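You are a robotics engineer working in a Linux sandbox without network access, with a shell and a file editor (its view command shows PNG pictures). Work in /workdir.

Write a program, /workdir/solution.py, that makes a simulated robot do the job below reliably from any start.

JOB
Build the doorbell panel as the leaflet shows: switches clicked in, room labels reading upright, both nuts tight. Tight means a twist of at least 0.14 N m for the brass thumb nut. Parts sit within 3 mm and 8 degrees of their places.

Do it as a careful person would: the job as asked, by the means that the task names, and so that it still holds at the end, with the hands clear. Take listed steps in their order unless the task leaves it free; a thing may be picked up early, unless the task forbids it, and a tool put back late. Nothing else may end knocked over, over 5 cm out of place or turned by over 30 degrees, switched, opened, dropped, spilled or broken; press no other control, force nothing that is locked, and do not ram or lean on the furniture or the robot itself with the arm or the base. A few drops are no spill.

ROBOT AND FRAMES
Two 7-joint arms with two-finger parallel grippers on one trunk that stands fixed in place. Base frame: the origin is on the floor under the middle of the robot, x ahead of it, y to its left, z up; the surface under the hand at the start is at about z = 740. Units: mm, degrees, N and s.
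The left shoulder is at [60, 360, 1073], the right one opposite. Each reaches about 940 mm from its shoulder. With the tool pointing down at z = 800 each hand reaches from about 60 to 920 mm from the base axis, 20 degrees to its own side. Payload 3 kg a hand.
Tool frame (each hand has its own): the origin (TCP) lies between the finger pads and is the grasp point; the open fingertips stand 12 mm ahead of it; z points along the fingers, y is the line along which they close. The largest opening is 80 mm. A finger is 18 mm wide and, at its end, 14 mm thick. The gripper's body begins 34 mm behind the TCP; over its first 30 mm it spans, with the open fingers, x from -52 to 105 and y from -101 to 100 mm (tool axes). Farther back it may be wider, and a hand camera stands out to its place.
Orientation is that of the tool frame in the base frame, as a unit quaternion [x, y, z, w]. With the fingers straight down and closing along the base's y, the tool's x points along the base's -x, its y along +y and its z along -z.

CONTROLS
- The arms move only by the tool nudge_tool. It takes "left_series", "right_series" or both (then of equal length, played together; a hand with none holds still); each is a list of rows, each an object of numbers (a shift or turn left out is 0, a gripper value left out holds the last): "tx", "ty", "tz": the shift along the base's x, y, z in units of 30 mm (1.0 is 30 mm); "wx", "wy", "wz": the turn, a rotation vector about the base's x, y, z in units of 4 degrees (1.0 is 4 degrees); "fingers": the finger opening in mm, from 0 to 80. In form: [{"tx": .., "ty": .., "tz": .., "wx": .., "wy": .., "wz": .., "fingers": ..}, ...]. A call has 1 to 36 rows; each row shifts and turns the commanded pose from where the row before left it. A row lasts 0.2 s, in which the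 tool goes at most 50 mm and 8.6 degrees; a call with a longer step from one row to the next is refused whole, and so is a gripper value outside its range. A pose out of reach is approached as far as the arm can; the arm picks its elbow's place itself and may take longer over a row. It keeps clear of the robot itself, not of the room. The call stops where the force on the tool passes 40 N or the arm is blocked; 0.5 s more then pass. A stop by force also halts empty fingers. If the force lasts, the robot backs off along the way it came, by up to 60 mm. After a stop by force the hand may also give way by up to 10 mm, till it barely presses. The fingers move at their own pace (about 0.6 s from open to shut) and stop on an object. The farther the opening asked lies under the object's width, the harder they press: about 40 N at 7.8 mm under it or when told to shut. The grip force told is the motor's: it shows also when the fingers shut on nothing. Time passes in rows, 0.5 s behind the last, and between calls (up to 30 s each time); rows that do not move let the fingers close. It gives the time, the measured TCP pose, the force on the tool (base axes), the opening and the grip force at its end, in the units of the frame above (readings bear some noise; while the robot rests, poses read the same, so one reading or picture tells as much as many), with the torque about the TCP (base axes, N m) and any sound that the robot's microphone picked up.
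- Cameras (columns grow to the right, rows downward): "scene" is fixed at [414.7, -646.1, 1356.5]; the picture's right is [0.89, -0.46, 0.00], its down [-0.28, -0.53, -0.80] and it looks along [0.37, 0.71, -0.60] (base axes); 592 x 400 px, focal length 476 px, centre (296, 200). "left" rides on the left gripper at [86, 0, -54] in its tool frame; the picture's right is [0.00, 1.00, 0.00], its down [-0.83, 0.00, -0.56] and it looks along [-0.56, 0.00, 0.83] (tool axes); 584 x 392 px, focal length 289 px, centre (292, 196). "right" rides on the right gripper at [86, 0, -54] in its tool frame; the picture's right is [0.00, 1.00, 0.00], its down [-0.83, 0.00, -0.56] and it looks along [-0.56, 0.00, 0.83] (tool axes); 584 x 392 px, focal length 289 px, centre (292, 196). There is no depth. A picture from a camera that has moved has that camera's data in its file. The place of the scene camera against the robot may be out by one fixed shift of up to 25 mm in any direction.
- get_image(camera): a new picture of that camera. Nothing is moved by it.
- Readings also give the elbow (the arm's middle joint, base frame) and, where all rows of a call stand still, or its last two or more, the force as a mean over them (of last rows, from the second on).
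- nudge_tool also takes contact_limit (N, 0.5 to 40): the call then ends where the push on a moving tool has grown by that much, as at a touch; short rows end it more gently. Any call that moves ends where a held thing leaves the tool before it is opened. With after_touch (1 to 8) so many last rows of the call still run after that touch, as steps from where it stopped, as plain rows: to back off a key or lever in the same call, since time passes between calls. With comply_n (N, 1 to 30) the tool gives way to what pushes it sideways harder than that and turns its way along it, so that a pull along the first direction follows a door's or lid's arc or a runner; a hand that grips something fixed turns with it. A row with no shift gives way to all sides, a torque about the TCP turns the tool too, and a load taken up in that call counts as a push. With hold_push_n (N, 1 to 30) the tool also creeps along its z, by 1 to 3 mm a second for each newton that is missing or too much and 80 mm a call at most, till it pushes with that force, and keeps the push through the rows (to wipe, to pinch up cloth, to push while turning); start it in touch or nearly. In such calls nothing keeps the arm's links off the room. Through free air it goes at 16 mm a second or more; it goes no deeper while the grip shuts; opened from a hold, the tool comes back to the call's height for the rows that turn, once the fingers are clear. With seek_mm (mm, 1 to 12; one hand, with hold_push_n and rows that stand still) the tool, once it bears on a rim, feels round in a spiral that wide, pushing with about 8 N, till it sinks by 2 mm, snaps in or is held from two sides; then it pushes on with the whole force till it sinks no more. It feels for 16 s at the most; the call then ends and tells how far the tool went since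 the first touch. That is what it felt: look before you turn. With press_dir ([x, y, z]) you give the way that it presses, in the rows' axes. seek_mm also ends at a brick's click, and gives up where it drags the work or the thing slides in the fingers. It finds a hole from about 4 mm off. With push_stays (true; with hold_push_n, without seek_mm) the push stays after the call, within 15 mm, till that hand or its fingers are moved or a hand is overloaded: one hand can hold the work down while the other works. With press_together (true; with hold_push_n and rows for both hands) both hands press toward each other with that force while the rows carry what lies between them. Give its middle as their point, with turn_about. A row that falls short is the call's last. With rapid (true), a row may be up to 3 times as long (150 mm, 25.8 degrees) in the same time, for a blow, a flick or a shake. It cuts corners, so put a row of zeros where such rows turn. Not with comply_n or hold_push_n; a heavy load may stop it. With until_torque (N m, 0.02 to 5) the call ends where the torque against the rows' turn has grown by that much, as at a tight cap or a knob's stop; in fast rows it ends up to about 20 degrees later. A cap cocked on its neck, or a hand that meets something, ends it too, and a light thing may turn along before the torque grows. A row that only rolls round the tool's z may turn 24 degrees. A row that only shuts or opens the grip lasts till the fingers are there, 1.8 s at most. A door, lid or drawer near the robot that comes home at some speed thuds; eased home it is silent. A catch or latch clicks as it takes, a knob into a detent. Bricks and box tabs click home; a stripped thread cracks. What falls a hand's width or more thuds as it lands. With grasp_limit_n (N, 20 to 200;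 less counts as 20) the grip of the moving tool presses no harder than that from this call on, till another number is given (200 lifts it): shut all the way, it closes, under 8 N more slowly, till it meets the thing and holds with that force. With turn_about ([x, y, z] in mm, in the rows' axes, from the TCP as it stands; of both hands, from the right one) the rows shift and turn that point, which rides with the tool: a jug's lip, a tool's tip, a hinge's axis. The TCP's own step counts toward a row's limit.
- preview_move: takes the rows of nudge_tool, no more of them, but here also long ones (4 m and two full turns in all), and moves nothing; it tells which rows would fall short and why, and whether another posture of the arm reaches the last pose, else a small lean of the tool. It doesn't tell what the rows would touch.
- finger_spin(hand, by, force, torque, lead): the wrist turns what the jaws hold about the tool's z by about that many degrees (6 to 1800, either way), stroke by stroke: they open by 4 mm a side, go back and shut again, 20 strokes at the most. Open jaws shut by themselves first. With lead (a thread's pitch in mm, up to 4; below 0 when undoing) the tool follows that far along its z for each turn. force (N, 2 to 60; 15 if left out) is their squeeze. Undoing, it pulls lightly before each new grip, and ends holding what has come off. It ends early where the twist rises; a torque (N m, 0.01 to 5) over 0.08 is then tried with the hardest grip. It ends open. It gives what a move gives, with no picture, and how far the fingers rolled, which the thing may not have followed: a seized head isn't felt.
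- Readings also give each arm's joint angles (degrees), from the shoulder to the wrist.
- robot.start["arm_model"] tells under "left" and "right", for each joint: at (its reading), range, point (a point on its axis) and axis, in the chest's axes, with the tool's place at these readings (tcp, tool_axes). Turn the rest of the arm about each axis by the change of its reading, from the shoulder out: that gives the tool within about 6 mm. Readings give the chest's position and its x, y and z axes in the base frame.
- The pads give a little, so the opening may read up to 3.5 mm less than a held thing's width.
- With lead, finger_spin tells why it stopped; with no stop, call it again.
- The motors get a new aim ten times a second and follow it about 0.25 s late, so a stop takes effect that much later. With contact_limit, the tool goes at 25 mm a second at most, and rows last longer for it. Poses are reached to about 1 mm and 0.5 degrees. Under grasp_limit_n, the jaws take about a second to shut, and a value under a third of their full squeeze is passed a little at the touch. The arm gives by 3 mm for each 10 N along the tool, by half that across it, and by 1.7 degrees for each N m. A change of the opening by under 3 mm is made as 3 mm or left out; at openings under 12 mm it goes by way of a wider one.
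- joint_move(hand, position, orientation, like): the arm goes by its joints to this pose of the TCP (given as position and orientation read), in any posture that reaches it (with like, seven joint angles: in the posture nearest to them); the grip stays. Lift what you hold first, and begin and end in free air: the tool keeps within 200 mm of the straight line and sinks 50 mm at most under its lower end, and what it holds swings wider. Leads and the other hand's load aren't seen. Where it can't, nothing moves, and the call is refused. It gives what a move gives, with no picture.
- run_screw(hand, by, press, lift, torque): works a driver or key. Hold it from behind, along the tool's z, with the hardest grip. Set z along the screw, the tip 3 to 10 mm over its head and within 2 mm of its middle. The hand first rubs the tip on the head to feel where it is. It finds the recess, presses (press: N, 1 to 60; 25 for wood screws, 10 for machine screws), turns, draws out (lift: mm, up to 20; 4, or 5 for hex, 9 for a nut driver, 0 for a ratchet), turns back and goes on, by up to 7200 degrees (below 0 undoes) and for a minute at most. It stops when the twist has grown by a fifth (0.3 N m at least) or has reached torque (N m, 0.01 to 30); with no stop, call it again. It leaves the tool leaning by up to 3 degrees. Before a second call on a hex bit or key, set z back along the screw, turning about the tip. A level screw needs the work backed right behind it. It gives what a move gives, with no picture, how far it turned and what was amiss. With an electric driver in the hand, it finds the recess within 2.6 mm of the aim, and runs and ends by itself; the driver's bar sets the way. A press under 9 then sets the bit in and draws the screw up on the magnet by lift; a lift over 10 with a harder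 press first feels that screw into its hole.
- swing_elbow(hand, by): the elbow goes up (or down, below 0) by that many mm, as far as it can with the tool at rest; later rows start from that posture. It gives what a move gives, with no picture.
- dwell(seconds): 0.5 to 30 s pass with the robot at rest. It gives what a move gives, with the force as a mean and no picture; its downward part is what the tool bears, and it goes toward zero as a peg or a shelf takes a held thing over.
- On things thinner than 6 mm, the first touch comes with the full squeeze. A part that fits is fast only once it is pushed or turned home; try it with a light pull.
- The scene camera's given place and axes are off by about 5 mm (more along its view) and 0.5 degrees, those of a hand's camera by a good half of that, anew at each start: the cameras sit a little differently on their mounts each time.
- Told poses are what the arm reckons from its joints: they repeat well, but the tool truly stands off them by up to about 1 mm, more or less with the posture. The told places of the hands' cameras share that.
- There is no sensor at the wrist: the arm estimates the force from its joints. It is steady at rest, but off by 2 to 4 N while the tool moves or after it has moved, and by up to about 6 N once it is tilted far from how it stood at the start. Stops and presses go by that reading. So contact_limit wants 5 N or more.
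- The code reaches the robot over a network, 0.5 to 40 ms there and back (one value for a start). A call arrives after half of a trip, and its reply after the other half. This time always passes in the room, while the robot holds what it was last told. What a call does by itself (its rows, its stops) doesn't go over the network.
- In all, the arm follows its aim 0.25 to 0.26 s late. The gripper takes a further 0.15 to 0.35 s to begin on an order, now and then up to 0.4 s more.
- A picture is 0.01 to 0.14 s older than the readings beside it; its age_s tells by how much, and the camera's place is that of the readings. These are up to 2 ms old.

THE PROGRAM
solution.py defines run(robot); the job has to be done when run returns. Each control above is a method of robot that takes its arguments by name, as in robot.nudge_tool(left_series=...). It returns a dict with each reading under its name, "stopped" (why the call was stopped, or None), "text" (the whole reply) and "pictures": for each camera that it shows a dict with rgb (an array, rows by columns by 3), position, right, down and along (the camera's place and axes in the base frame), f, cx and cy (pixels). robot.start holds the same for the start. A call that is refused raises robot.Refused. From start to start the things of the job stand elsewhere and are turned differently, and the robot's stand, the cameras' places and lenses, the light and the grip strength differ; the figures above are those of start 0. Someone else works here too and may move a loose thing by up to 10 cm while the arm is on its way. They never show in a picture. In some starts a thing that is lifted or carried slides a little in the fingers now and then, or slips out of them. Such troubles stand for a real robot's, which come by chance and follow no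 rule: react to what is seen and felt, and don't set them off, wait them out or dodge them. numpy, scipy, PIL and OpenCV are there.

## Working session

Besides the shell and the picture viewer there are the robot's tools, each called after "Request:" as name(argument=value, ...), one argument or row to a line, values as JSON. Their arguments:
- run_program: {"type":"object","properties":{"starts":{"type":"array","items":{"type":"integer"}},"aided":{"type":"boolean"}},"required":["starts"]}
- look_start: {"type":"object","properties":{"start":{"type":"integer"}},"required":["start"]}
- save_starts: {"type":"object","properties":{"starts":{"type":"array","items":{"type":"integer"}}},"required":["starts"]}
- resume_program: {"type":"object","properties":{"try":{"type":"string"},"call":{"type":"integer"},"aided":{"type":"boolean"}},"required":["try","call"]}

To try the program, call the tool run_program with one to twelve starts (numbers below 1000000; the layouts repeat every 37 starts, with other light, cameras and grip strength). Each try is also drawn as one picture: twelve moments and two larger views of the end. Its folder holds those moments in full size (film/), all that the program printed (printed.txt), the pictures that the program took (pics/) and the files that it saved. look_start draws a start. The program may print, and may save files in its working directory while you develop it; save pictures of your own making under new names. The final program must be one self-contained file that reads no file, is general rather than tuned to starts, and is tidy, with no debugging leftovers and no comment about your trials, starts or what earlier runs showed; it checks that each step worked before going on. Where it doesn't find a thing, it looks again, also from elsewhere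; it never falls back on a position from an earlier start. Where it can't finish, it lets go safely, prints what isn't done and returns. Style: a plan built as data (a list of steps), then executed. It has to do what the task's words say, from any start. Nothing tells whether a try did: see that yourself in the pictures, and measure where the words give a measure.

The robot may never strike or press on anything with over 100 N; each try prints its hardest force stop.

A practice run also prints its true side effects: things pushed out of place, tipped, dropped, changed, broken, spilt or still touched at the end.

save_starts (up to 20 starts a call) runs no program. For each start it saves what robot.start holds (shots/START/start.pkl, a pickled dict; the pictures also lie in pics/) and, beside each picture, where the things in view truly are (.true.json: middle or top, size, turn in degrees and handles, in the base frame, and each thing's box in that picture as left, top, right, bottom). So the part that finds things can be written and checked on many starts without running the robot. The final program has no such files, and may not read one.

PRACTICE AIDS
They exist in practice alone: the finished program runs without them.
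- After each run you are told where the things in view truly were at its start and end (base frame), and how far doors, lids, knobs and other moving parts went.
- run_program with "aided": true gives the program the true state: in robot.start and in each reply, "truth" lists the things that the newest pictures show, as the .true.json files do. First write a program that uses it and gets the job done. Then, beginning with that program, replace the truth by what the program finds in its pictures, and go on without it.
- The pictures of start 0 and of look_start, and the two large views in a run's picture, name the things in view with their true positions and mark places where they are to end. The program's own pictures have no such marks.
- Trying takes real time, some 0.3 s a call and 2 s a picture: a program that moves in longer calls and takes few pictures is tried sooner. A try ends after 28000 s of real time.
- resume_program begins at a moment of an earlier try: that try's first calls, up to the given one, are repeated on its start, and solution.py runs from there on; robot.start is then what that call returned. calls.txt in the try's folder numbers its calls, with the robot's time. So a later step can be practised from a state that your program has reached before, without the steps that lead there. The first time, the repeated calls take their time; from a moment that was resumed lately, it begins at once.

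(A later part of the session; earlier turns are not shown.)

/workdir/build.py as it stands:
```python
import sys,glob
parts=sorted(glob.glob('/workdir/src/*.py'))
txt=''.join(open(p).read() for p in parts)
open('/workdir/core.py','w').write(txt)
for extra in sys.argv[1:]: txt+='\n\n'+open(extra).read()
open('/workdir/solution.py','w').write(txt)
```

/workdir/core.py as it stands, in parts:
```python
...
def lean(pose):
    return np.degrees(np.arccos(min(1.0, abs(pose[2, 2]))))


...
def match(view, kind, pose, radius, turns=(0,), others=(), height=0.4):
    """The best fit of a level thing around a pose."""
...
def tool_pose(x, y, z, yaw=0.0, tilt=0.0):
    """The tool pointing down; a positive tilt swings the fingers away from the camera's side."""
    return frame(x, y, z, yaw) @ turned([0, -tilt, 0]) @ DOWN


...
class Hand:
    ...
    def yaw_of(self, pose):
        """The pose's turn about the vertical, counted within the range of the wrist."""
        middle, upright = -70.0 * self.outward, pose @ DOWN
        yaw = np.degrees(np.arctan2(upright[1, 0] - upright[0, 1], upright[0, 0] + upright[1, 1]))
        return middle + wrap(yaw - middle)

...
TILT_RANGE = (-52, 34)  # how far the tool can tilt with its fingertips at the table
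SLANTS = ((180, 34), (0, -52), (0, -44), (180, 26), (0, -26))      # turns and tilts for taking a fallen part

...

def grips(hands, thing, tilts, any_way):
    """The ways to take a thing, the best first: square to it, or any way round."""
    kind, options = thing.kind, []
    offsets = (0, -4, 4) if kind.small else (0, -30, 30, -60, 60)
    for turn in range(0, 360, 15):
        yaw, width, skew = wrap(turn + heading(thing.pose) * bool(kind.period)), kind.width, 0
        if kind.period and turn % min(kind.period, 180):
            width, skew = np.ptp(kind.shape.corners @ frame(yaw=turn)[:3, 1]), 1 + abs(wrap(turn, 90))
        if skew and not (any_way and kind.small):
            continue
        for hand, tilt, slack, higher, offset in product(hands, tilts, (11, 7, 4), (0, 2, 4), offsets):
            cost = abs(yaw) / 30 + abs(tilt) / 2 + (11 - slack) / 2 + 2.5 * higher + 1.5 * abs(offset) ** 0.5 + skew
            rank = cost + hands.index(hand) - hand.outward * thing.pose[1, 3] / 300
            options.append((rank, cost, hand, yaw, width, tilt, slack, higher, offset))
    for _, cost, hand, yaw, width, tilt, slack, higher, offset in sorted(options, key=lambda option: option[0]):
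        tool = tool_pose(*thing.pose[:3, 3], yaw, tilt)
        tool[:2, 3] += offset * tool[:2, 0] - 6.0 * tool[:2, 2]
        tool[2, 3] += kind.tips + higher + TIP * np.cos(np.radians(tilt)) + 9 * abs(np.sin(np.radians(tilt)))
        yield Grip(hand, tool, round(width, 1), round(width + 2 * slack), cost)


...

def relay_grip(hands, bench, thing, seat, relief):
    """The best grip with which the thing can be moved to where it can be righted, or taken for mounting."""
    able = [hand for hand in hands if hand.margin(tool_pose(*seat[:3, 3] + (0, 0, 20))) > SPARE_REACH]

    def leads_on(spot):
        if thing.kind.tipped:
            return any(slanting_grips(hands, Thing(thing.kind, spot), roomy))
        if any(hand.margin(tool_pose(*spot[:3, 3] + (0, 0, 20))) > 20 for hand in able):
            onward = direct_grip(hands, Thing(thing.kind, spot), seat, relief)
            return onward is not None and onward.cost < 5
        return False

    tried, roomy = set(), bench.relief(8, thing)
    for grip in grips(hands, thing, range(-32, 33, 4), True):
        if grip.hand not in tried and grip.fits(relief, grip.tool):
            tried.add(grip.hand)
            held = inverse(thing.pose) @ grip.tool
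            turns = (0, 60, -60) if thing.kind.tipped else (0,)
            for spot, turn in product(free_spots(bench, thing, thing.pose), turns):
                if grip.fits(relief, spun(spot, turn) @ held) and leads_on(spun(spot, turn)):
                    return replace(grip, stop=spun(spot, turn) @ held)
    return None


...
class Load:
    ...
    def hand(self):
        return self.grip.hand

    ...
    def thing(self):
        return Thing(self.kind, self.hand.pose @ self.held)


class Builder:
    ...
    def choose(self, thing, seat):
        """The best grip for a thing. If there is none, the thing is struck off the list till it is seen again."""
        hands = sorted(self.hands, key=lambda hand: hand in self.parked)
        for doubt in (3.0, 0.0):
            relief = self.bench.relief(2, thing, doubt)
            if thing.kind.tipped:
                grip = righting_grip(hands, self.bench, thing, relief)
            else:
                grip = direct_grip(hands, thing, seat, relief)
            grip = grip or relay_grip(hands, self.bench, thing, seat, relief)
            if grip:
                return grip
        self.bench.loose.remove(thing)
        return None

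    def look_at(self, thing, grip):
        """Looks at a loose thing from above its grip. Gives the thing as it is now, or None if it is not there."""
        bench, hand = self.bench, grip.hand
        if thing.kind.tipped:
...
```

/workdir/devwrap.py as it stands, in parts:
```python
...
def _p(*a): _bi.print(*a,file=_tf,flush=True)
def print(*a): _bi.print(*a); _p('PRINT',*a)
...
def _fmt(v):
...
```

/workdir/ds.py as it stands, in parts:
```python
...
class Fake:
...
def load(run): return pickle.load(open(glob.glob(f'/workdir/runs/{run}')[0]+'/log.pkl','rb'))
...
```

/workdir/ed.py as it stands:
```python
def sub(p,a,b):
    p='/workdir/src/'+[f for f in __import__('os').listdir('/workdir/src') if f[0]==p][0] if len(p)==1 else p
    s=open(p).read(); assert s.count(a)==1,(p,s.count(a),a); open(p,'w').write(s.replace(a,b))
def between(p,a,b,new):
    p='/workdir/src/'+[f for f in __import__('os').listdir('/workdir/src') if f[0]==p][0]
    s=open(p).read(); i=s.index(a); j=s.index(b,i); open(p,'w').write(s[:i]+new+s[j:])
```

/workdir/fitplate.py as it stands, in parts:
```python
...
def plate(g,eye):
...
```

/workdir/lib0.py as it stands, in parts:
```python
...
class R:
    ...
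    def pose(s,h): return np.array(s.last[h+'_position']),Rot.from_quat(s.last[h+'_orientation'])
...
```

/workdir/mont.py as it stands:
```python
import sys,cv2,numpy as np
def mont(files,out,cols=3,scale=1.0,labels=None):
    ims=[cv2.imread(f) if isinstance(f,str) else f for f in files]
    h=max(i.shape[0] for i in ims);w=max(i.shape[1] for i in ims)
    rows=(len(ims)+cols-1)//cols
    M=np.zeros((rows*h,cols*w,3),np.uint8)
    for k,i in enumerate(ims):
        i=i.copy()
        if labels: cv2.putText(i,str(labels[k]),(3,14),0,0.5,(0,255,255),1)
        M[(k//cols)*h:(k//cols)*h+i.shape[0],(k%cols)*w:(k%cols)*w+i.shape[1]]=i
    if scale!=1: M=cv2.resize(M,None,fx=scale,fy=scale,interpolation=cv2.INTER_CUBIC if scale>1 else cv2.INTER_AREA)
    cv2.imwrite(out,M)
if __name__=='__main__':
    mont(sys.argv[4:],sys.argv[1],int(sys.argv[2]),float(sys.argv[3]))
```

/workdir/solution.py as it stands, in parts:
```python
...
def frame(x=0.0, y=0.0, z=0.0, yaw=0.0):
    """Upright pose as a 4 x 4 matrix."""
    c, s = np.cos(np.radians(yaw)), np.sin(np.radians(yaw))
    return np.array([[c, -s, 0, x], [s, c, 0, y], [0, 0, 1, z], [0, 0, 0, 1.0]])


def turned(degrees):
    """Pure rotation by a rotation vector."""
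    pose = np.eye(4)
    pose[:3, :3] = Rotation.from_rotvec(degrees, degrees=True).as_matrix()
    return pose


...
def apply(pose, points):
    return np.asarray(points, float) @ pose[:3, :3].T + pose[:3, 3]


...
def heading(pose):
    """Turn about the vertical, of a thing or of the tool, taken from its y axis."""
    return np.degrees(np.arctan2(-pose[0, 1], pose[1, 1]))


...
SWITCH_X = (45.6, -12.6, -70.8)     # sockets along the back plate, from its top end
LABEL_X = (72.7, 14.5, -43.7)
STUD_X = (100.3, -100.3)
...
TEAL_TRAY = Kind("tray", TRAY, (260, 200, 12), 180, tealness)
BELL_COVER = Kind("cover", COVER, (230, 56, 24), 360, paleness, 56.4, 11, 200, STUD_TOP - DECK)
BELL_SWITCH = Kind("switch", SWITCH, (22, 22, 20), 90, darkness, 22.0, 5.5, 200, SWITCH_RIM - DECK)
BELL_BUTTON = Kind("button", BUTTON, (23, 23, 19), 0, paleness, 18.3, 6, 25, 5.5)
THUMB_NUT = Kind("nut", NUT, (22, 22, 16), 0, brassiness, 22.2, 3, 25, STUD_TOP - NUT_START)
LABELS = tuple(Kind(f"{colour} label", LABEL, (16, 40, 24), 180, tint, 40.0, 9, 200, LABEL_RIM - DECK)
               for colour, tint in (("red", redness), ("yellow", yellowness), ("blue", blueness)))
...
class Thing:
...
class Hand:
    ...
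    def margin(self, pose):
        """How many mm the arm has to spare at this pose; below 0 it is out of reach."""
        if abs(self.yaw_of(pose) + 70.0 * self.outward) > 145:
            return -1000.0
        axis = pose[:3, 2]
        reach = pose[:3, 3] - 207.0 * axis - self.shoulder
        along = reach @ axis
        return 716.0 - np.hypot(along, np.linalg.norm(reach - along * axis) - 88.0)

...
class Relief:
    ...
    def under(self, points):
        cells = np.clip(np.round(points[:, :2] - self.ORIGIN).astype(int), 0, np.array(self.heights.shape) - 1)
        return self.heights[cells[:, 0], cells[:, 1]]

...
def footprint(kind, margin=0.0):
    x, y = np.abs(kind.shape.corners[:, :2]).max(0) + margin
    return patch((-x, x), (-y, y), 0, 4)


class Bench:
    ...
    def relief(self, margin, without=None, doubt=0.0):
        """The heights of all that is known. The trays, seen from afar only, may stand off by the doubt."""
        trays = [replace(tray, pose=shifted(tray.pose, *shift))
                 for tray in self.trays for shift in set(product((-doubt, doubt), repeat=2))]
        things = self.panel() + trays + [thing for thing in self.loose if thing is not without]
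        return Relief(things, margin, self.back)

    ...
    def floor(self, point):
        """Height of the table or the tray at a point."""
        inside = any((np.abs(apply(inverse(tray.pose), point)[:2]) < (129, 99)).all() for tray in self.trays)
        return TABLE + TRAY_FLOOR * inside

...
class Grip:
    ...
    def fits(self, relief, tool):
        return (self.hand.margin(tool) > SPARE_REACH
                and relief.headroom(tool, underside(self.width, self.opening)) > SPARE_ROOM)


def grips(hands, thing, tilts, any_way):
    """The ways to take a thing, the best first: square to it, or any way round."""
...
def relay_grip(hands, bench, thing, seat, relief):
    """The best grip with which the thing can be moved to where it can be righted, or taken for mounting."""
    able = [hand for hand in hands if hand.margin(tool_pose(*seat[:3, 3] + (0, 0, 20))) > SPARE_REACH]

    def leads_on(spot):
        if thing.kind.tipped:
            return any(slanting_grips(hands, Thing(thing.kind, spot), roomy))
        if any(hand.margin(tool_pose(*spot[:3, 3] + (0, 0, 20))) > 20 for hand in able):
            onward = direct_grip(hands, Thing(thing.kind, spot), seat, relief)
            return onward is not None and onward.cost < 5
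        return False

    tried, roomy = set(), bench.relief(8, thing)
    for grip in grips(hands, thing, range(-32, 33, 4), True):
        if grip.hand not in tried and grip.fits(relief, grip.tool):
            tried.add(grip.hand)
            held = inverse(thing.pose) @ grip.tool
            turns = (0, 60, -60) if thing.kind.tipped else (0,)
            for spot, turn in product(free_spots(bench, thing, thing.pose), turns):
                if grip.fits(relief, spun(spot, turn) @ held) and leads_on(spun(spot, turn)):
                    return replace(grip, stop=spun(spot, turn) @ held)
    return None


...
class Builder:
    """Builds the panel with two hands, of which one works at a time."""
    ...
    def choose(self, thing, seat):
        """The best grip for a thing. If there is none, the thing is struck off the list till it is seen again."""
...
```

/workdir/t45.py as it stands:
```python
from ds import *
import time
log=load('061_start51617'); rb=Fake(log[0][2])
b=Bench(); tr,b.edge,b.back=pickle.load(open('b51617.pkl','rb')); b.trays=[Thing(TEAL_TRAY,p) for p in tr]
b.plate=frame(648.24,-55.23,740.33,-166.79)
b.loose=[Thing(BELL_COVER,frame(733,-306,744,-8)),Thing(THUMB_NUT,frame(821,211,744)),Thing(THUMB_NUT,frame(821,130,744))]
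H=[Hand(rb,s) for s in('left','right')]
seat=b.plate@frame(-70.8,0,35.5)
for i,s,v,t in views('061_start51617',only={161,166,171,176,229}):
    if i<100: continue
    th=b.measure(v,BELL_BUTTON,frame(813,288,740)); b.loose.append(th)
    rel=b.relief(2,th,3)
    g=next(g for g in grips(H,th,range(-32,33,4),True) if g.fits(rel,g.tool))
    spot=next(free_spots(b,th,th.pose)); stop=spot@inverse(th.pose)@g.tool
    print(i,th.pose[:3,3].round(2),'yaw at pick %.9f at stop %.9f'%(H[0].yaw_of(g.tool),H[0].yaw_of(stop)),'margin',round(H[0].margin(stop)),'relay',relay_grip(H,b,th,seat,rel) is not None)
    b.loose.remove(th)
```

```bash
cd /workdir && cp -r src src_v3 && cp solution.py solution_060.py && PYTHONPATH=/workdir python3 - <<'EOF'
from ed import *
sub('d',"+ 70.0 * self.outward) > 145:","+ 70.0 * self.outward) > 147:")
sub('f',"""    tried, roomy = set(), bench.relief(8, thing)
    for grip in grips(hands, thing, range(-32, 33, 4), True):
        if grip.hand not in tried and grip.fits(relief, grip.tool):
            tried.add(grip.hand)
""","""    tried, roomy = {hand: set() for hand in hands}, bench.relief(8, thing)
    for grip in grips(hands, thing, range(-32, 33, 4), True):
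        yaws, yaw = tried[grip.hand], round(heading(grip.tool))
        if len(yaws) < 3 and yaw not in yaws and grip.fits(relief, grip.tool):
            yaws.add(yaw)
""")
EOF
python3 build.py && python3 t45.py
cat > t46.py <<'EOF'
from ds import *
import time,sys
rng=np.random.default_rng(int(sys.argv[1]))
log=load('061_start51617'); rb=Fake(log[0][2])
B=Builder(rb); b=B.bench; tr,b.edge,b.back=pickle.load(open('b51617.pkl','rb')); b.trays=[Thing(TEAL_TRAY,p) for p in tr]
b.plate=frame(648.24,-55.23,740.33,-166.79)
base=[Thing(BELL_COVER,frame(733,-306,744,-8)),Thing(THUMB_NUT,frame(821,211,744)),Thing(THUMB_NUT,frame(821,130,744))]
kinds=[BELL_BUTTON,BELL_SWITCH,LABELS[0],THUMB_NUT]
t0=time.time(); n=0; bad=0; relay=0
while time.time()-t0<500:
    kind=kinds[n%4]; b.loose=list(base)
    p=frame(rng.uniform(590,900),rng.uniform(-440,440),0,rng.uniform(-180,180) if kind.period else 0); p[2,3]=b.floor(p[:3,3])
    if (np.abs(b.relief(3).under(apply(p,footprint(kind)))-p[2,3])>1.5).any(): continue
    p=p@turned(rng.normal(0,.01,3)); th=Thing(kind,p); b.loose.append(th); n+=1
    x=(LABEL_X if kind in LABELS else STUD_X if kind is THUMB_NUT else SWITCH_X)[rng.integers(2)]
    t1=time.time(); g=B.choose(th,b.plate@frame(x,0,30))
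    relay+=bool(g and g.stop is not None)
    if not g: bad+=1
    if not g or time.time()-t1>10: print('NONE' if not g else 'slow',kind.name,p[:3,3].round(),round(heading(p)),round(time.time()-t1,1),flush=True)
print(n,'tried',relay,'relay',bad,'none')
EOF
(python3 t46.py 1 > /tmp/s1.txt & python3 t46.py 2 > /tmp/s2.txt; wait); cat /tmp/s1.txt /tmp/s2.txt
```

```text
161 [811.6  287.32 739.92] yaw at pick 75.000000000 at stop 75.000008717 margin 50 relay True
166 [811.92 286.96 739.95] yaw at pick 75.000000000 at stop 75.000007997 margin 50 relay True
171 [812.02 286.91 739.96] yaw at pick 75.000000000 at stop 75.000009558 margin 50 relay True
176 [811.9  287.32 739.96] yaw at pick 75.000000000 at stop 75.000013243 margin 50 relay True
229 [811.79 287.09 739.95] yaw at pick 75.000000000 at stop 74.999998810 margin 50 relay True
NONE switch [ 889. -308.  740.] -6 2.4
NONE red label [ 864. -161.  740.] -172 2.2
NONE switch [890. -37. 740.] 121 1.9
NONE switch [840. 292. 740.] -116 2.9
NONE nut [ 894. -266.  740.] 0 2.8
NONE nut [ 844. -270.  744.] 0 3.0
NONE button [895.  17. 740.] 0 2.2
NONE button [893. -56. 740.] 0 1.9
NONE button [884.   0. 740.] 0 1.9
NONE nut [ 835. -272.  744.] 0 3.0
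NONE nut [895. -75. 740.] 0 1.9
NONE button [ 841. -270.  744.] 0 2.9
NONE red label [882. -35. 740.] -136 2.2
NONE button [889. -10. 740.] 0 2.1
NONE button [869.  55. 740.] 0 2.5
NONE switch [892.  -1. 740.] -166 2.2
NONE nut [895.  91. 740.] 0 2.0
NONE nut [896.  71. 740.] 0 2.0
NONE button [887. -69. 740.] 0 2.3
NONE nut [888.  31. 740.] 0 3.9
NONE nut [895. -46. 740.] 0 2.3
NONE button [894.  98. 740.] 0 2.4
NONE red label [870.   9. 740.] -105 2.4
NONE button [887.  36. 740.] 0 3.2
NONE nut [848.  47. 740.] 0 3.7
NONE switch [ 857. -171.  740.] -13 4.0
NONE switch [887.   2. 740.] -70 3.0
NONE button [882. -20. 740.] 0 2.2
NONE nut [ 852. -213.  744.] 0 3.2
NONE switch [ 826. -271.  744.] -128 4.9
NONE red label [878.  27. 740.] -43 3.3
NONE button [874.   1. 740.] 0 2.1
NONE switch [886. -41. 740.] -84 2.2
NONE nut [827.  47. 740.] 0 3.2
NONE button [896.  70. 740.] 0 3.0
NONE red label [885.  30. 740.] -79 2.1
NONE switch [ 891. -281.  740.] 4 3.5
NONE button [ 835. -167.  740.] 0 3.7
NONE switch [882.  43. 740.] 115 2.2
NONE nut [ 874. -171.  740.] 0 2.9
NONE button [888.   0. 740.] 0 2.3
NONE red label [879.  30. 740.] -118 2.0
NONE red label [877.  33. 740.] 125 2.2
NONE button [831. 287. 740.] 0 4.9
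NONE switch [ 892. -286.  740.] 23 2.5
NONE nut [869.  -3. 740.] 0 2.1
NONE nut [888. -26. 740.] 0 2.0
NONE nut [849. 294. 740.] 0 3.8
NONE red label [880.  14. 740.] -23 2.9
NONE nut [890. -14. 740.] 0 3.0
NONE switch [874. -13. 740.] 91 2.9
NONE red label [897. -87. 740.] -176 2.9
NONE switch [825.  54. 740.] -94 3.8
NONE button [ 876. -170.  740.] 0 5.3
NONE button [872.  52. 740.] 0 3.6
NONE button [893.  31. 740.] 0 3.4
NONE switch [897.  75. 740.] -89 3.3
NONE nut [888. -54. 740.] 0 3.3
NONE switch [881. -18. 740.] -138 2.4
NONE button [888. -50. 740.] 0 2.4
NONE nut [795. -21. 740.] 0 4.9
NONE switch [855. 292. 740.] -92 3.6
NONE red label [ 867. -158.  740.] 171 2.9
NONE nut [881.  -8. 740.] 0 2.1
NONE switch [832.  53. 740.] 71 2.2
NONE red label [887.  35. 740.] 169 3.1
1627 tried 464 relay 66 none
NONE red label [877. -26. 740.] 70 2.7
NONE nut [823. 288. 740.] 0 3.4
NONE switch [877.  13. 740.] -9 1.9
NONE nut [878.  18. 740.] 0 2.1
NONE red label [ 831. -165.  740.] 84 3.0
NONE nut [ 882. -170.  740.] 0 2.2
NONE button [887.  -6. 740.] 0 2.0
NONE button [878. -11. 740.] 0 3.1
NONE nut [ 637. -241.  744.] 0 4.1
NONE nut [893.  87. 740.] 0 2.8
NONE button [884.  -8. 740.] 0 2.0
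NONE switch [850.  49. 740.] -46 2.0
NONE button [854.  48. 740.] 0 2.1
NONE switch [892.  20. 740.] 97 2.0
NONE switch [ 848. -168.  740.] 157 2.8
NONE nut [ 890. -303.  740.] 0 2.8
NONE button [877.  18. 740.] 0 2.7
NONE switch [879.  18. 740.] -15 3.0
NONE nut [640. 250. 744.] 0 5.7
NONE button [850.  53. 740.] 0 2.7
NONE nut [896. 123. 740.] 0 2.3
NONE nut [875. -25. 740.] 0 3.1
NONE switch [ 890. -331.  740.] 86 2.5
NONE button [896.  10. 740.] 0 2.4
NONE button [870. 287. 740.] 0 3.0
NONE nut [880.  40. 740.] 0 2.2
NONE switch [892.  76. 740.] 99 2.3
NONE nut [ 893. -301.  740.] 0 2.8
NONE red label [843. 288. 740.] 107 3.2
NONE nut [885. -61. 740.] 0 2.1
NONE switch [842.  52. 740.] -81 3.7
NONE nut [854.  54. 740.] 0 3.6
NONE nut [897. -64. 740.] 0 3.2
NONE button [829.  53. 740.] 0 4.0
NONE red label [887. -18. 740.] 164 3.2
NONE switch [ 869. -170.  740.] 10 3.7
NONE nut [ 895. -360.  740.] 0 3.8
NONE red label [ 845. -160.  740.] -22 2.6
NONE switch [880.   8. 740.] 43 2.8
NONE button [836. 288. 740.] 0 3.8
NONE button [856. 294. 740.] 0 2.9
NONE button [891. -73. 740.] 0 2.2
NONE nut [886.   8. 740.] 0 2.2
NONE red label [ 898. -279.  740.] -5 2.4
NONE red label [881. -14. 740.] -11 3.0
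NONE switch [883.  44. 740.] 0 2.9
NONE nut [ 854. -164.  740.] 0 4.3
NONE red label [884. -16. 740.] 5 2.3
NONE nut [892.  78. 740.] 0 2.2
NONE nut [854. 243. 744.] 0 3.4
NONE switch [878.   4. 740.] 32 2.2
NONE button [885.  24. 740.] 0 2.3
NONE nut [887.  54. 740.] 0 2.5
NONE red label [795. -27. 740.] 31 3.2
NONE red label [884.  -8. 740.] -152 2.0
NONE switch [ 893. -289.  740.] 120 2.2
NONE red label [885.  12. 740.] 105 1.9
NONE nut [895. 108. 740.] 0 2.1
NONE nut [ 890. -325.  740.] 0 2.5
NONE button [880. -24. 740.] 0 2.2
1738 tried 504 relay 60 none
```

```bash
cd /workdir && ls shots | wc -l && ls shots/0 shots/0/pics && python3 - <<'EOF'
import json,glob,numpy as np
t=json.load(open(glob.glob('/workdir/shots/2/pics/*scene*.true.json')[0])); print(json.dumps(t)[:900])
EOF
```

```text
46
shots/0:
pics
start.pkl

shots/0/pics:
000_left.json
000_left.png
000_left.true.json
000_right.json
000_right.png
000_right.true.json
000_scene.json
000_scene.png
000_scene.true.json
{"time_s": 0.0, "things": [{"name": "bell back plate", "centre": [705.0, -49.0, 768.0], "size": [110.0, 256.0, 55.0], "yaw": 99.0, "tilt": 0, "foot_top_z": [740.0, 795.0], "box": [250, 156, 344, 232]}, {"name": "bell button", "centre": [812.0, 286.0, 749.0], "size": [23.0, 23.0, 19.0], "yaw": 52.0, "tilt": 0, "foot_top_z": [740.0, 759.0], "box": [279, 52, 289, 64]}, {"name": "red room label", "centre": [745.0, -223.0, 756.0], "size": [40.0, 16.0, 24.0], "yaw": -98.0, "tilt": 0, "foot_top_z": [744.0, 768.0], "box": [316, 266, 327, 287]}, {"name": "bell button", "centre": [745.0, 170.0, 753.0], "size": [23.0, 23.0, 19.0], "yaw": 90.0, "tilt": 0, "foot_top_z": [744.0, 763.0], "box": [265, 103, 275, 114]}, {"name": "yellow room label", "centre": [676.0, -213.0, 756.0], "size": [40.0, 16.0, 24.0], "yaw":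 -98.0, "tilt": 0, "foot_top_z": [744.0, 768.0], "box": [282, 271, 292, 292]}, {"name": "b
```

```bash
cd /workdir && cat > t47.py <<'EOF'
import json,glob,numpy as np
seen=set()
for d in sorted(glob.glob('/workdir/shots/*'),key=lambda d:int(d.split('/')[-1])):
    n=int(d.split('/')[-1])
    if n%37 in seen: continue
    seen.add(n%37); T={}
    for f in glob.glob(d+'/pics/*.true.json'):
        for t in json.load(open(f))['things']: T[(t['name'],tuple(t['centre']))]=t
    T=list(T.values()); trays=[t for t in T if 'tray' in t['name']]; pl=[t for t in T if 'plate' in t['name']][0]
    def gap(t,o):
        a=np.radians(o['yaw']); R=np.array([[np.cos(a),np.sin(a)],[-np.sin(a),np.cos(a)]]); q=np.abs(R@(np.array(t['centre'][:2])-o['centre'][:2]))-np.array(o['size'][:2])/2
        return np.linalg.norm(np.maximum(q,0))
    out=[f"{t['name'].split()[-1][:3]}({t['centre'][0]:.0f},{t['centre'][1]:.0f})g{min(gap(t,o) for o in trays+[pl]):.0f}" for t in T if t['foot_top_z'][0]<742 and 'tray' not in t['name'] and 'plate' not in t['name']]
    print(n,'plate',pl['centre'][:2],[(t['centre'][:2],t['yaw']) for t in trays],' '.join(out))
EOF
python3 t47.py
```

```text
0 plate [721.0, -75.0] [([737.0, -265.0], -83.0), ([764.0, 124.0], -88.0)] but(649,283)g63 swi(805,300)g74
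1 plate [759.0, -28.0] [([729.0, -248.0], -82.0), ([745.0, 170.0], -90.0)] but(773,357)g87
2 plate [705.0, -49.0] [([738.0, -272.0], -98.0), ([745.0, 170.0], -90.0)] but(812,286)g16 swi(743,333)g63
3 plate [805.0, -75.0] [([758.0, -292.0], -81.0), ([795.0, 120.0], -90.0)] but(845,263)g43 swi(796,238)g18
4 plate [750.0, -93.0] [([727.0, -341.0], -106.0), ([789.0, 119.0], -99.0)] swi(655,274)g42
5 plate [712.0, -43.0] [([745.0, 170.0], -90.0), ([711.0, -290.0], -100.0)] but(710,351)g81
6 plate [804.0, -40.0] [([734.0, -257.0], -76.0), ([745.0, 170.0], -90.0)] swi(746,348)g78
7 plate [761.0, 35.0] [([755.0, -191.0], -79.0), ([745.0, 220.0], -90.0)] swi(723,385)g65
8 plate [758.0, -79.0] [([731.0, 106.0], -90.0), ([761.0, -292.0], -77.0)] but(733,236)g30 swi(759,283)g77
9 plate [738.0, -24.0] [([770.0, -279.0], -64.0), ([752.0, 183.0], -89.0)] swi(756,346)g63
10 plate [781.0, -57.0] [([720.0, -287.0], -75.0), ([745.0, 170.0], -90.0)] swi(755,338)g68
11 plate [813.0, -38.0] [([745.0, 170.0], -90.0), ([745.0, -260.0], -83.0)] but(801,299)g29 swi(733,334)g64
12 plate [715.0, 8.0] [([755.0, -245.0], -81.0), ([745.0, 220.0], -90.0)] but(650,380)g60 swi(753,371)g51
13 plate [792.0, 59.0] [([745.0, 270.0], -90.0), ([691.0, -160.0], -90.0)] swi(767,433)g63
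14 plate [794.0, -40.0] [([719.0, -240.0], -91.0), ([745.0, 170.0], -90.0)] but(766,298)g28
15 plate [726.0, -92.0] [([745.0, 120.0], -90.0), ([725.0, -286.0], -96.0)] but(791,273)g53
16 plate [795.0, -30.0] [([753.0, -279.0], -85.0), ([745.0, 170.0], -90.0)] but(718,288)g18 swi(834,286)g16
17 plate [769.0, 64.0] [([766.0, -144.0], -76.0), ([745.0, 270.0], -90.0)] swi(789,430)g60
18 plate [776.0, -53.0] [([743.0, -297.0], -97.0), ([745.0, 170.0], -90.0)] but(637,331)g61 swi(801,304)g34
19 plate [773.0, 36.0] [([732.0, -195.0], -85.0), ([745.0, 220.0], -90.0)] but(845,366)g46
20 plate [774.0, 17.0] [([733.0, -202.0], -89.0), ([745.0, 220.0], -90.0)] but(681,359)g39 swi(745,387)g67
21 plate [757.0, -45.0] [([745.0, 170.0], -90.0), ([744.0, -274.0], -97.0)] but(760,311)g41 swi(713,321)g51
22 plate [741.0, -37.0] [([741.0, -246.0], -90.0), ([745.0, 170.0], -90.0)] but(722,288)g18
23 plate [731.0, 36.0] [([710.0, -189.0], -81.0), ([745.0, 270.0], -90.0)] but(677,403)g33 swi(767,440)g70
24 plate [738.0, -111.0] [([756.0, 121.0], -94.0)] but(738,305)g82 swi(700,243)g18
25 plate [791.0, 51.0] [([734.0, -169.0], -92.0)] swi(778,416)g307
26 plate [697.0, -113.0] [([745.0, 70.0], -90.0), ([710.0, -324.0], -98.0)] swi(665,255)g85
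27 plate [766.0, -137.0] [([719.0, -381.0], -73.0), ([745.0, 70.0], -90.0)] but(782,235)g65 swi(685,186)g16
28 plate [782.0, 53.0] [([727.0, -177.0], -89.0), ([745.0, 270.0], -90.0)] but(818,413)g43
29 plate [759.0, -29.0] [([745.0, 170.0], -90.0), ([723.0, -215.0], -88.0)] but(671,342)g72 swi(651,286)g16
30 plate [789.0, -52.0] [([738.0, -297.0], -79.0), ([745.0, 170.0], -90.0)] but(818,322)g52 swi(655,306)g36
31 plate [737.0, -102.0] [([773.0, -347.0], -58.0), ([745.0, 70.0], -90.0)] swi(734,201)g31
32 plate [807.0, -21.0] [([717.0, -245.0], -76.0), ([745.0, 170.0], -90.0)] swi(836,313)g43
33 plate [756.0, -152.0] [([789.0, 70.0], -90.0), ([754.0, -377.0], -82.0)] but(718,216)g46 swi(657,225)g55
34 plate [807.0, 86.0] [([729.0, -195.0], -73.0)] but(756,389)g244 swi(831,422)g282
35 plate [752.0, -12.0] [([727.0, -220.0], -95.0), ([745.0, 220.0], -90.0)] but(649,338)g18 swi(794,350)g30
36 plate [799.0, -12.0] [([734.0, -251.0], -78.0), ([745.0, 170.0], -90.0)] but(789,336)g66
```

```bash
cd /workdir && sed -n 1,400p src/a_geometry.py | grep -v '^$' | sed -n 95,300p; grep -n "Kind(" -A2 src/*.py | head -70
```

```text
                u, v = x + radius * np.cos(a), radius * np.sin(a)
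                edges.append(line((u, v, low), (u, v, high), max(2, int((high - low) / 2))))
        return np.vstack(edges)
    def hides(self, points, eye, margin=-0.08):
        """Which points have one of the solids, grown by the margin, between them and the eye."""
        ray = eye - points
        ray[np.abs(ray) < 1e-6] = 1e-6
        hidden = np.zeros(len(points), bool)
        for x, y, length, width, low, high in self.boxes:
            a = (np.array([x - length / 2, y - width / 2, low]) - margin - points) / ray
            b = (np.array([x + length / 2, y + width / 2, high]) + margin - points) / ray
            hidden |= np.maximum(a, b).min(1) > np.maximum(np.minimum(a, b).max(1), 0)
        for x, radius, low, high in self.rounds:
            q = points[:, :2] - [x, 0]
            aa, bb = (ray[:, :2] ** 2).sum(1), (q * ray[:, :2]).sum(1)
            root = np.sqrt(np.maximum(bb ** 2 - aa * ((q ** 2).sum(1) - (radius + margin) ** 2), 0))
            a, b = (low - margin - points[:, 2]) / ray[:, 2], (high + margin - points[:, 2]) / ray[:, 2]
            enter = np.maximum((-bb - root) / aa, np.minimum(a, b))
            hidden |= np.minimum((root - bb) / aa, np.maximum(a, b)) > np.maximum(enter, 0)
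        return hidden
class Tipped:
    """A shape that lies tipped over by a rotation vector, with its origin on the ground under its middle."""
    def __init__(self, shape, degrees):
        self.shape, self.pose = shape, grounded(shape, turned(degrees))
        self.hulls = [apply(self.pose, hull) for hull in shape.hulls]
        self.corners = np.vstack(self.hulls)
    def outline(self, eye):
        edges = self.shape.outline(apply(inverse(self.pose), eye))
        return np.c_[apply(self.pose, edges[:, :3]), edges[:, 3:6] @ self.pose[:3, :3].T, edges[:, 6]]
    def hides(self, points, eye, margin=-0.08):
        back = inverse(self.pose)
        return self.shape.hides(apply(back, points), apply(back, eye), margin)
def grounded(shape, pose):
    """The pose shifted so that the shape rests on the ground, with its middle over the origin."""
    corners = apply(pose, shape.corners)
    return shifted(pose, *-(corners.min(0) + corners.max(0))[:2] / 2, -corners[:, 2].min())
def joined(parts):
    """One shape from several, each given with its shift along x and z."""
    return Shape([shape.edges + (x, 0, z, 0, 0, 0, 0) for shape, x, z in parts],
                 [np.add(box, (x, 0, 0, 0, z, z)) for shape, x, z in parts for box in shape.boxes],
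                 [np.add(solid, (x, 0, z, z)) for shape, x, z in parts for solid in shape.rounds])
# Each thing has its origin in the middle of its foot; x points to the panel's top.
SWITCH_X = (45.6, -12.6, -70.8)     # sockets along the back plate, from its top end
LABEL_X = (72.7, 14.5, -43.7)
STUD_X = (100.3, -100.3)
WOOD, DECK = 17.0, 21.0             # heights of the back plate's board and of its grey face
SWITCH_RIM, LABEL_RIM, POST_TOP, STUD_TOP = 24.8, 26.8, 41.5, 55.0
BUTTON_SEAT = 35.5                  # height of a button's foot on its switch
NUT_START, NUT_SEAT = 51.0, 45.0    # heights of a nut's foot where the thread begins, and on the cover
def plate_shape():
    edges, boxes, rounds = [rectangle(0, 237.0, 61.8, DECK, 6)], [], []
    sockets = [(x, 22.7, 22.7, SWITCH_RIM) for x in SWITCH_X] + [(x, 16.7, 40.6, LABEL_RIM) for x in LABEL_X]
    for x, length, width, rim in sockets:
        wall = 3.0
        edges += [rectangle(x, length, width, rim, 3.5, -1),
                  rectangle(x, length + 2 * wall, width + 2 * wall, rim, 4, 1)]
        for s in (-1, 1):
            boxes += [(x + s * (length + wall) / 2, 0, wall, width + 2 * wall, DECK, rim),
                      (x, s * (width + wall) / 2, length + 2 * wall, wall, DECK, rim)]
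    for x in STUD_X:
        edges.append(circle(x, 0, 5.85, POST_TOP, 12))
        rounds += [(x, 5.85, DECK, POST_TOP), (x, 2.7, POST_TOP, STUD_TOP)]
    return Shape(edges, boxes + [(0, 0, 256, 110, 0, WOOD), (0, 0, 237, 61.8, WOOD, DECK)], rounds)
def finger_shape(opening):
    """Both fingers in the tool frame, with the edges of their black pads."""
    edges, boxes = [], []
    for s in (-1, 1):
        y = s * opening / 2
        edges += [line((x, y + s * 2.5, z), (x, y + s * 6.5, z), 6) for x, z in ((9.5, 8.6), (-7.15, -6.45))]
        edges.append(line((9.5, y + s * 9.07, 8.6), (9.5, y + s * 9.23, -6.15), 12))
        boxes += [(0.3, y + s * 7.2, 18.4, 14.4, -6.4, 8.8), (0.3, y + s * 19, 21, 22, -40, -6.1)]
    return Shape(edges, boxes)
PLATE = plate_shape()
TRAY = Shape([rectangle(0, 260, 200, 12, 10, 1)], [(0, 0, 258, 198, 0, TRAY_FLOOR)]
             + [(s * 127.5, 0, 4.8, 199.8, 0, 12) for s in (-1, 1)]
             + [(0, s * 97.5, 259.8, 4.8, 0, 12) for s in (-1, 1)])
SWITCH = Shape([rectangle(0, 22, 22, 12.7, 3), rectangle(0, 22, 22, 1.4, 4), uprights(22, 22, 1, 12.7, 4),
                circle(0, 0, 3.6, 19, 16), circle(0, 0, 3.6, 12.7, 12)]
               + [circle(i * 7.5, j * 7.5, 2.1, 13.4, 8, 1) for i in (-1, 1) for j in (-1, 1)],
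               [(0, 0, 22, 22, 0, 12.7)], [(0, 3.6, 12.7, 19)])
BUTTON = Shape([circle(0, 0, 9.15, 15.8, 32), circle(0, 0, 11.75, 1.8, 32), circle(0, 0, 9.15, 1.8, 24)],
               rounds=[(0, 9.15, 1.8, 15.8), (0, 11.75, 0, 1.8)])
NUT = Shape([circle(0, 0, 11.1, 13.6, 36), circle(0, 0, 11.1, 4.6, 36)], rounds=[(0, 11.1, 4.6, 13.6)])
LABEL = Shape([rectangle(0, 16.1, 40, 18.2, 3), rectangle(0, 16.1, 40, 1.4, 3), uprights(16.1, 40, 1, 18.2, 6),
               rectangle(0, 12.9, 34.9, 23.8, 2.5), uprights(12.9, 34.9, 18.2, 23.8, 3)],
              [(0, 0, 16.1, 40, 0, 18.2), (0, 0, 12.9, 34.9, 0, 23.8)])
COVER_HOLES = np.vstack([circle(x, 0, 9.55, 24.4, 20, -1) for x in SWITCH_X]
                        + [rectangle(x, 13.6, 36.2, 24.4, 3.5, -1) for x in LABEL_X]
                        + [circle(x, 0, 3.05, 24.4, 10, -1) for x in STUD_X])
COVER = Shape([rectangle(0, 230.4, 56.4, 24.4, 5), COVER_HOLES], [(0, 0, 230.4, 56.4, 0, 24.4)])
# The parts with their undersides, which show once they have fallen over.
WHOLE_COVER = Shape([COVER.edges * (1, 1, 1, 1, 1, 1, 0), COVER_HOLES * (1, 1, 22 / 24.4, 1, 1, 1, 0),
                     rectangle(0, 230.4, 56.4, 0, 6), uprights(230.4, 56.4, 0, 24.4, 4)],
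                    [(0, 0, 230.4, 56.4, 22, 24.4)] + [(s * 114.2, 0, 2, 56.4, 0, 24.4) for s in (-1, 1)]
                    + [(0, s * 27.2, 230.4, 2, 0, 24.4) for s in (-1, 1)])
WHOLE_SWITCH = Shape([SWITCH.edges[SWITCH.edges[:, 2] > 2], rectangle(0, 22, 22, 0, 3)], SWITCH.boxes, SWITCH.rounds)
WHOLE_LABEL = Shape([LABEL.edges[LABEL.edges[:, 2] > 2], rectangle(0, 16.1, 40, 0, 3)], LABEL.boxes)
WHOLE_BUTTON = Shape([BUTTON.edges, circle(0, 0, 11.75, 0, 32), circle(0, 0, 3.65, 0, 32, 1)],
                     rounds=[*BUTTON.rounds, (0, 4.0, 15.8, 18.5)])
WHOLE_NUT = Shape([NUT.edges, circle(0, 0, 7.3, 0, 24), circle(0, 0, 3.0, 0, 24, 1)],
                  rounds=[*NUT.rounds, (0, 7.3, 0, 4.6), (0, 5.0, 13.6, 15.6)])
src/c_seeing.py:79:BACK_PLATE = Kind("back plate", PLATE, (237, 62, DECK), 360, coolness)
src/c_seeing.py:80:TEAL_TRAY = Kind("tray", TRAY, (260, 200, 12), 180, tealness)
src/c_seeing.py:81:BELL_COVER = Kind("cover", COVER, (230, 56, 24), 360, paleness, 56.4, 11, 200, STUD_TOP - DECK)
src/c_seeing.py:82:BELL_SWITCH = Kind("switch", SWITCH, (22, 22, 20), 90, darkness, 22.0, 5.5, 200, SWITCH_RIM - DECK)
src/c_seeing.py:83:BELL_BUTTON = Kind("button", BUTTON, (23, 23, 19), 0, paleness, 18.3, 6, 25, 5.5)
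src/c_seeing.py:84:THUMB_NUT = Kind("nut", NUT, (22, 22, 16), 0, brassiness, 22.2, 3, 25, STUD_TOP - NUT_START)
src/c_seeing.py:85:LABELS = tuple(Kind(f"{colour} label", LABEL, (16, 40, 24), 180, tint, 40.0, 9, 200, LABEL_RIM - DECK)
src/c_seeing.py-86-               for colour, tint in (("red", redness), ("yellow", yellowness), ("blue", blueness)))
src/c_seeing.py-87-SMALL_PARTS = {kinds[0]: kinds for kinds in (
```

```bash
cd /workdir && PYTHONPATH=/workdir python3 - <<'EOF'
from ed import *
sub('f','''def grips(hands, thing, tilts, any_way):
    """The ways to take a thing, the best first: square to it, or any way round."""''','''def grips(hands, thing, tilts, any_way, cant=0):
    """The ways to take a thing, the best first: square to it, or any way round. A cant leans the pads sideways."""''')
sub('f',"        tool = tool_pose(*thing.pose[:3, 3], yaw, tilt)\n","        tool = tool_pose(*thing.pose[:3, 3], yaw, tilt) @ turned([cant, 0, 0])\n")
sub('f',"def relay_grip(hands, bench, thing, seat, relief):","def relay_grip(hands, bench, thing, seat, relief, cant=0):")
sub('f',"range(-32, 33, 4), True):","range(-32, 33, 4), True, cant):")
sub('f',"SLANTS = (","CANTS = (5, -5, 10, -10)        # sideways leans that give the arm more reach for a part beside a rim\nSLANTS = (")
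sub('g',"""            if grip:
                return grip
        self.bench.loose.remove(thing)
""","""            if grip:
                return grip
        for cant in CANTS * thing.kind.small:
            grip = relay_grip(hands, self.bench, thing, seat, relief, cant)
            if grip:
                return grip
        self.bench.loose.remove(thing)
""")
EOF
python3 build.py
cat > t48.py <<'EOF'
from ds import *
import time,sys,re
log=load('061_start51617'); rb=Fake(log[0][2])
B=Builder(rb); b=B.bench; tr,b.edge,b.back=pickle.load(open('b51617.pkl','rb')); b.trays=[Thing(TEAL_TRAY,p) for p in tr]
b.plate=frame(648.24,-55.23,740.33,-166.79)
base=[Thing(BELL_COVER,frame(733,-306,744,-8)),Thing(THUMB_NUT,frame(821,211,744)),Thing(THUMB_NUT,frame(821,130,744))]
K={k.name:k for k in[BELL_BUTTON,BELL_SWITCH,LABELS[0],THUMB_NUT]}
for l in open(sys.argv[1]):
    m=re.match(r'NONE (.*) \[(.*)\] (\S+)',l)
    if not m: continue
    p=frame(*map(float,m[2].split()),float(m[3]))
    if p[0,3]>872: continue
    th=Thing(K[m[1]],p); b.loose=base+[th]; t1=time.time(); g=B.choose(th,b.plate@frame(14,0,30))
    print(m[1],m[2],m[3],'->',g and f'{g.hand.side} yaw{g.hand.yaw_of(g.tool):.0f} lean{lean(g.tool):.0f} cant{np.degrees(np.arcsin(g.tool[2,1])):.0f} o{g.opening} w{g.width} c{g.cost:.0f} z{g.tool[2,3]-p[2,3]:.1f}',round(time.time()-t1,1),flush=True)
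EOF
(python3 t48.py /tmp/s1.txt > /tmp/r1.txt & python3 t48.py /tmp/s2.txt > /tmp/r2.txt; wait); cat /tmp/r1.txt /tmp/r2.txt
```

```text
red label  864. -161.  740. -172 -> right yaw7 lean13 cant-5 o62 w40.0 c16 z26.6 3.4
switch 840. 292. 740. -116 -> left yaw-27 lean16 cant-10 o44 w22.0 c20 z23.1 7.2
nut  844. -270.  744. 0 -> right yaw44 lean16 cant-10 o36 w22.2 c20 z20.6 8.9
nut  835. -272.  744. 0 -> right yaw59 lean16 cant-10 o36 w22.2 c20 z20.6 11.2
button  841. -270.  744. 0 -> right yaw44 lean17 cant-5 o40 w18.3 c20 z24.0 4.6
button 869.  55. 740. 0 -> left yaw-209 lean32 cant-4 o32 w18.3 c31 z22.9 3.5
red label 870.   9. 740. -105 -> left yaw-183 lean33 cant8 o48 w25.9 c51 z27.9 6.9
nut 848.  47. 740. 0 -> None 8.3
switch  857. -171.  740. -13 -> None 8.3
nut  852. -213.  744. 0 -> right yaw151 lean16 cant-10 o36 w22.2 c23 z20.6 7.5
switch  826. -271.  744. -128 -> right yaw66 lean17 cant-5 o49 w26.9 c36 z23.5 4.7
nut 827.  47. 740. 0 -> left yaw-45 lean32 cant0 o30 w22.2 c29 z19.9 2.9
button  835. -167.  740. 0 -> right yaw59 lean32 cant-4 o40 w18.3 c26 z22.9 4.6
button 831. 287. 740. 0 -> left yaw-46 lean28 cant-4 o26 w18.3 c32 z24.8 5.7
nut 869.  -3. 740. 0 -> None 7.5
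nut 849. 294. 740. 0 -> None 9.7
switch 825.  54. 740. -94 -> left yaw-94 lean10 cant10 o44 w22.0 c13 z21.5 7.5
button 872.  52. 740. 0 -> left yaw-195 lean32 cant0 o40 w18.3 c24 z20.9 2.5
nut 795. -21. 740. 0 -> right yaw180 lean11 cant-10 o36 w22.2 c23 z19.6 8.1
switch 855. 292. 740. -92 -> None 9.7
red label  867. -158.  740. 171 -> right yaw-10 lean17 cant-5 o62 w40.0 c13 z25.0 3.1
switch 832.  53. 740. 71 -> left yaw-78 lean19 cant10 o52 w30.1 c52 z23.5 8.6
nut 823. 288. 740. 0 -> left yaw74 lean24 cant-5 o30 w22.2 c23 z19.6 6.9
red label  831. -165.  740. 84 -> right yaw-6 lean6 cant-5 o38 w16.1 c13 z25.6 3.8
nut  637. -241.  744. 0 -> right yaw-60 lean6 cant-5 o44 w22.2 c14 z19.6 5.4
switch 850.  49. 740. -46 -> left yaw-44 lean26 cant9 o36 w22.0 c29 z24.1 7.3
button 854.  48. 740. 0 -> left yaw-208 lean22 cant-9 o40 w18.3 c25 z24.4 8.1
switch  848. -168.  740. 157 -> right yaw50 lean26 cant-9 o49 w26.9 c43 z24.1 10.3
nut 640. 250. 744. 0 -> left yaw-90 lean10 cant-10 o36 w22.2 c15 z19.0 9.0
button 850.  53. 740. 0 -> None 7.7
button 870. 287. 740. 0 -> left yaw-151 lean32 cant4 o40 w18.3 c29 z22.9 5.8
red label 843. 288. 740. 107 -> left yaw17 lean5 cant-5 o38 w16.1 c12 z25.0 3.9
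switch 842.  52. 740. -81 -> None 8.3
nut 854.  54. 740. 0 -> None 7.8
button 829.  53. 740. 0 -> left yaw-163 lean26 cant-9 o26 w18.3 c34 z24.6 7.1
switch  869. -170.  740. 10 -> None 11.2
red label  845. -160.  740. -22 -> right yaw-23 lean13 cant-5 o62 w40.0 c15 z24.6 5.0
button 836. 288. 740. 0 -> left yaw-46 lean32 cant-4 o26 w18.3 c34 z24.9 8.3
button 856. 294. 740. 0 -> left yaw-31 lean32 cant-4 o26 w18.3 c34 z24.9 7.6
nut  854. -164.  740. 0 -> None 10.2
nut 854. 243. 744. 0 -> left yaw-209 lean16 cant-10 o36 w22.2 c23 z20.6 7.3
red label 795. -27. 740. 31 -> right yaw196 lean6 cant-5 o65 w42.8 c33 z25.6 4.0
```

```bash
cd /workdir && PYTHONPATH=/workdir python3 - <<'EOF'
from ed import *
sub('g',"""        for cant in CANTS * thing.kind.small:
            grip = relay_grip(hands, self.bench, thing, seat, relief, cant)
            if grip:
                return grip
        self.bench.loose.remove(thing)
        return None
""","""        canted = [relay_grip(hands, self.bench, thing, seat, relief, cant) for cant in CANTS if thing.kind.small]
        grip = min(filter(None, canted), key=lambda grip: grip.cost, default=None)
        if grip is None:
            self.bench.loose.remove(thing)
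        return grip
""")
EOF
cat > exp16.py <<'EOF'
_st={'due':False,'n':0}
_ch=Builder.choose; _sd=Builder.set_down; _fe=Builder.fetch
def _choose(s,thing,seat):
    if _st['due'] and thing.kind.small and not thing.kind.tipped:
        hands=sorted(s.hands,key=lambda h:h in s.parked)
        g=relay_grip(hands,s.bench,thing,seat,s.bench.relief(2,thing,3.0),10 if _st['n']%2 else -10)
        _p('     forced',_fmt(thing),_fmt(g))
        if g: return g
    return _ch(s,thing,seat)
def _set(s,tool): _st['due']=False; return _sd(s,tool)
def _fetch(s,kind,place): _st['due']=True; _st['n']+=1; return _fe(s,kind,place)
Builder.choose=_choose; Builder.set_down=_set; Builder.fetch=_fetch
EOF
python3 build.py devwrap.py exp16.py
```

```text
(no output)
```

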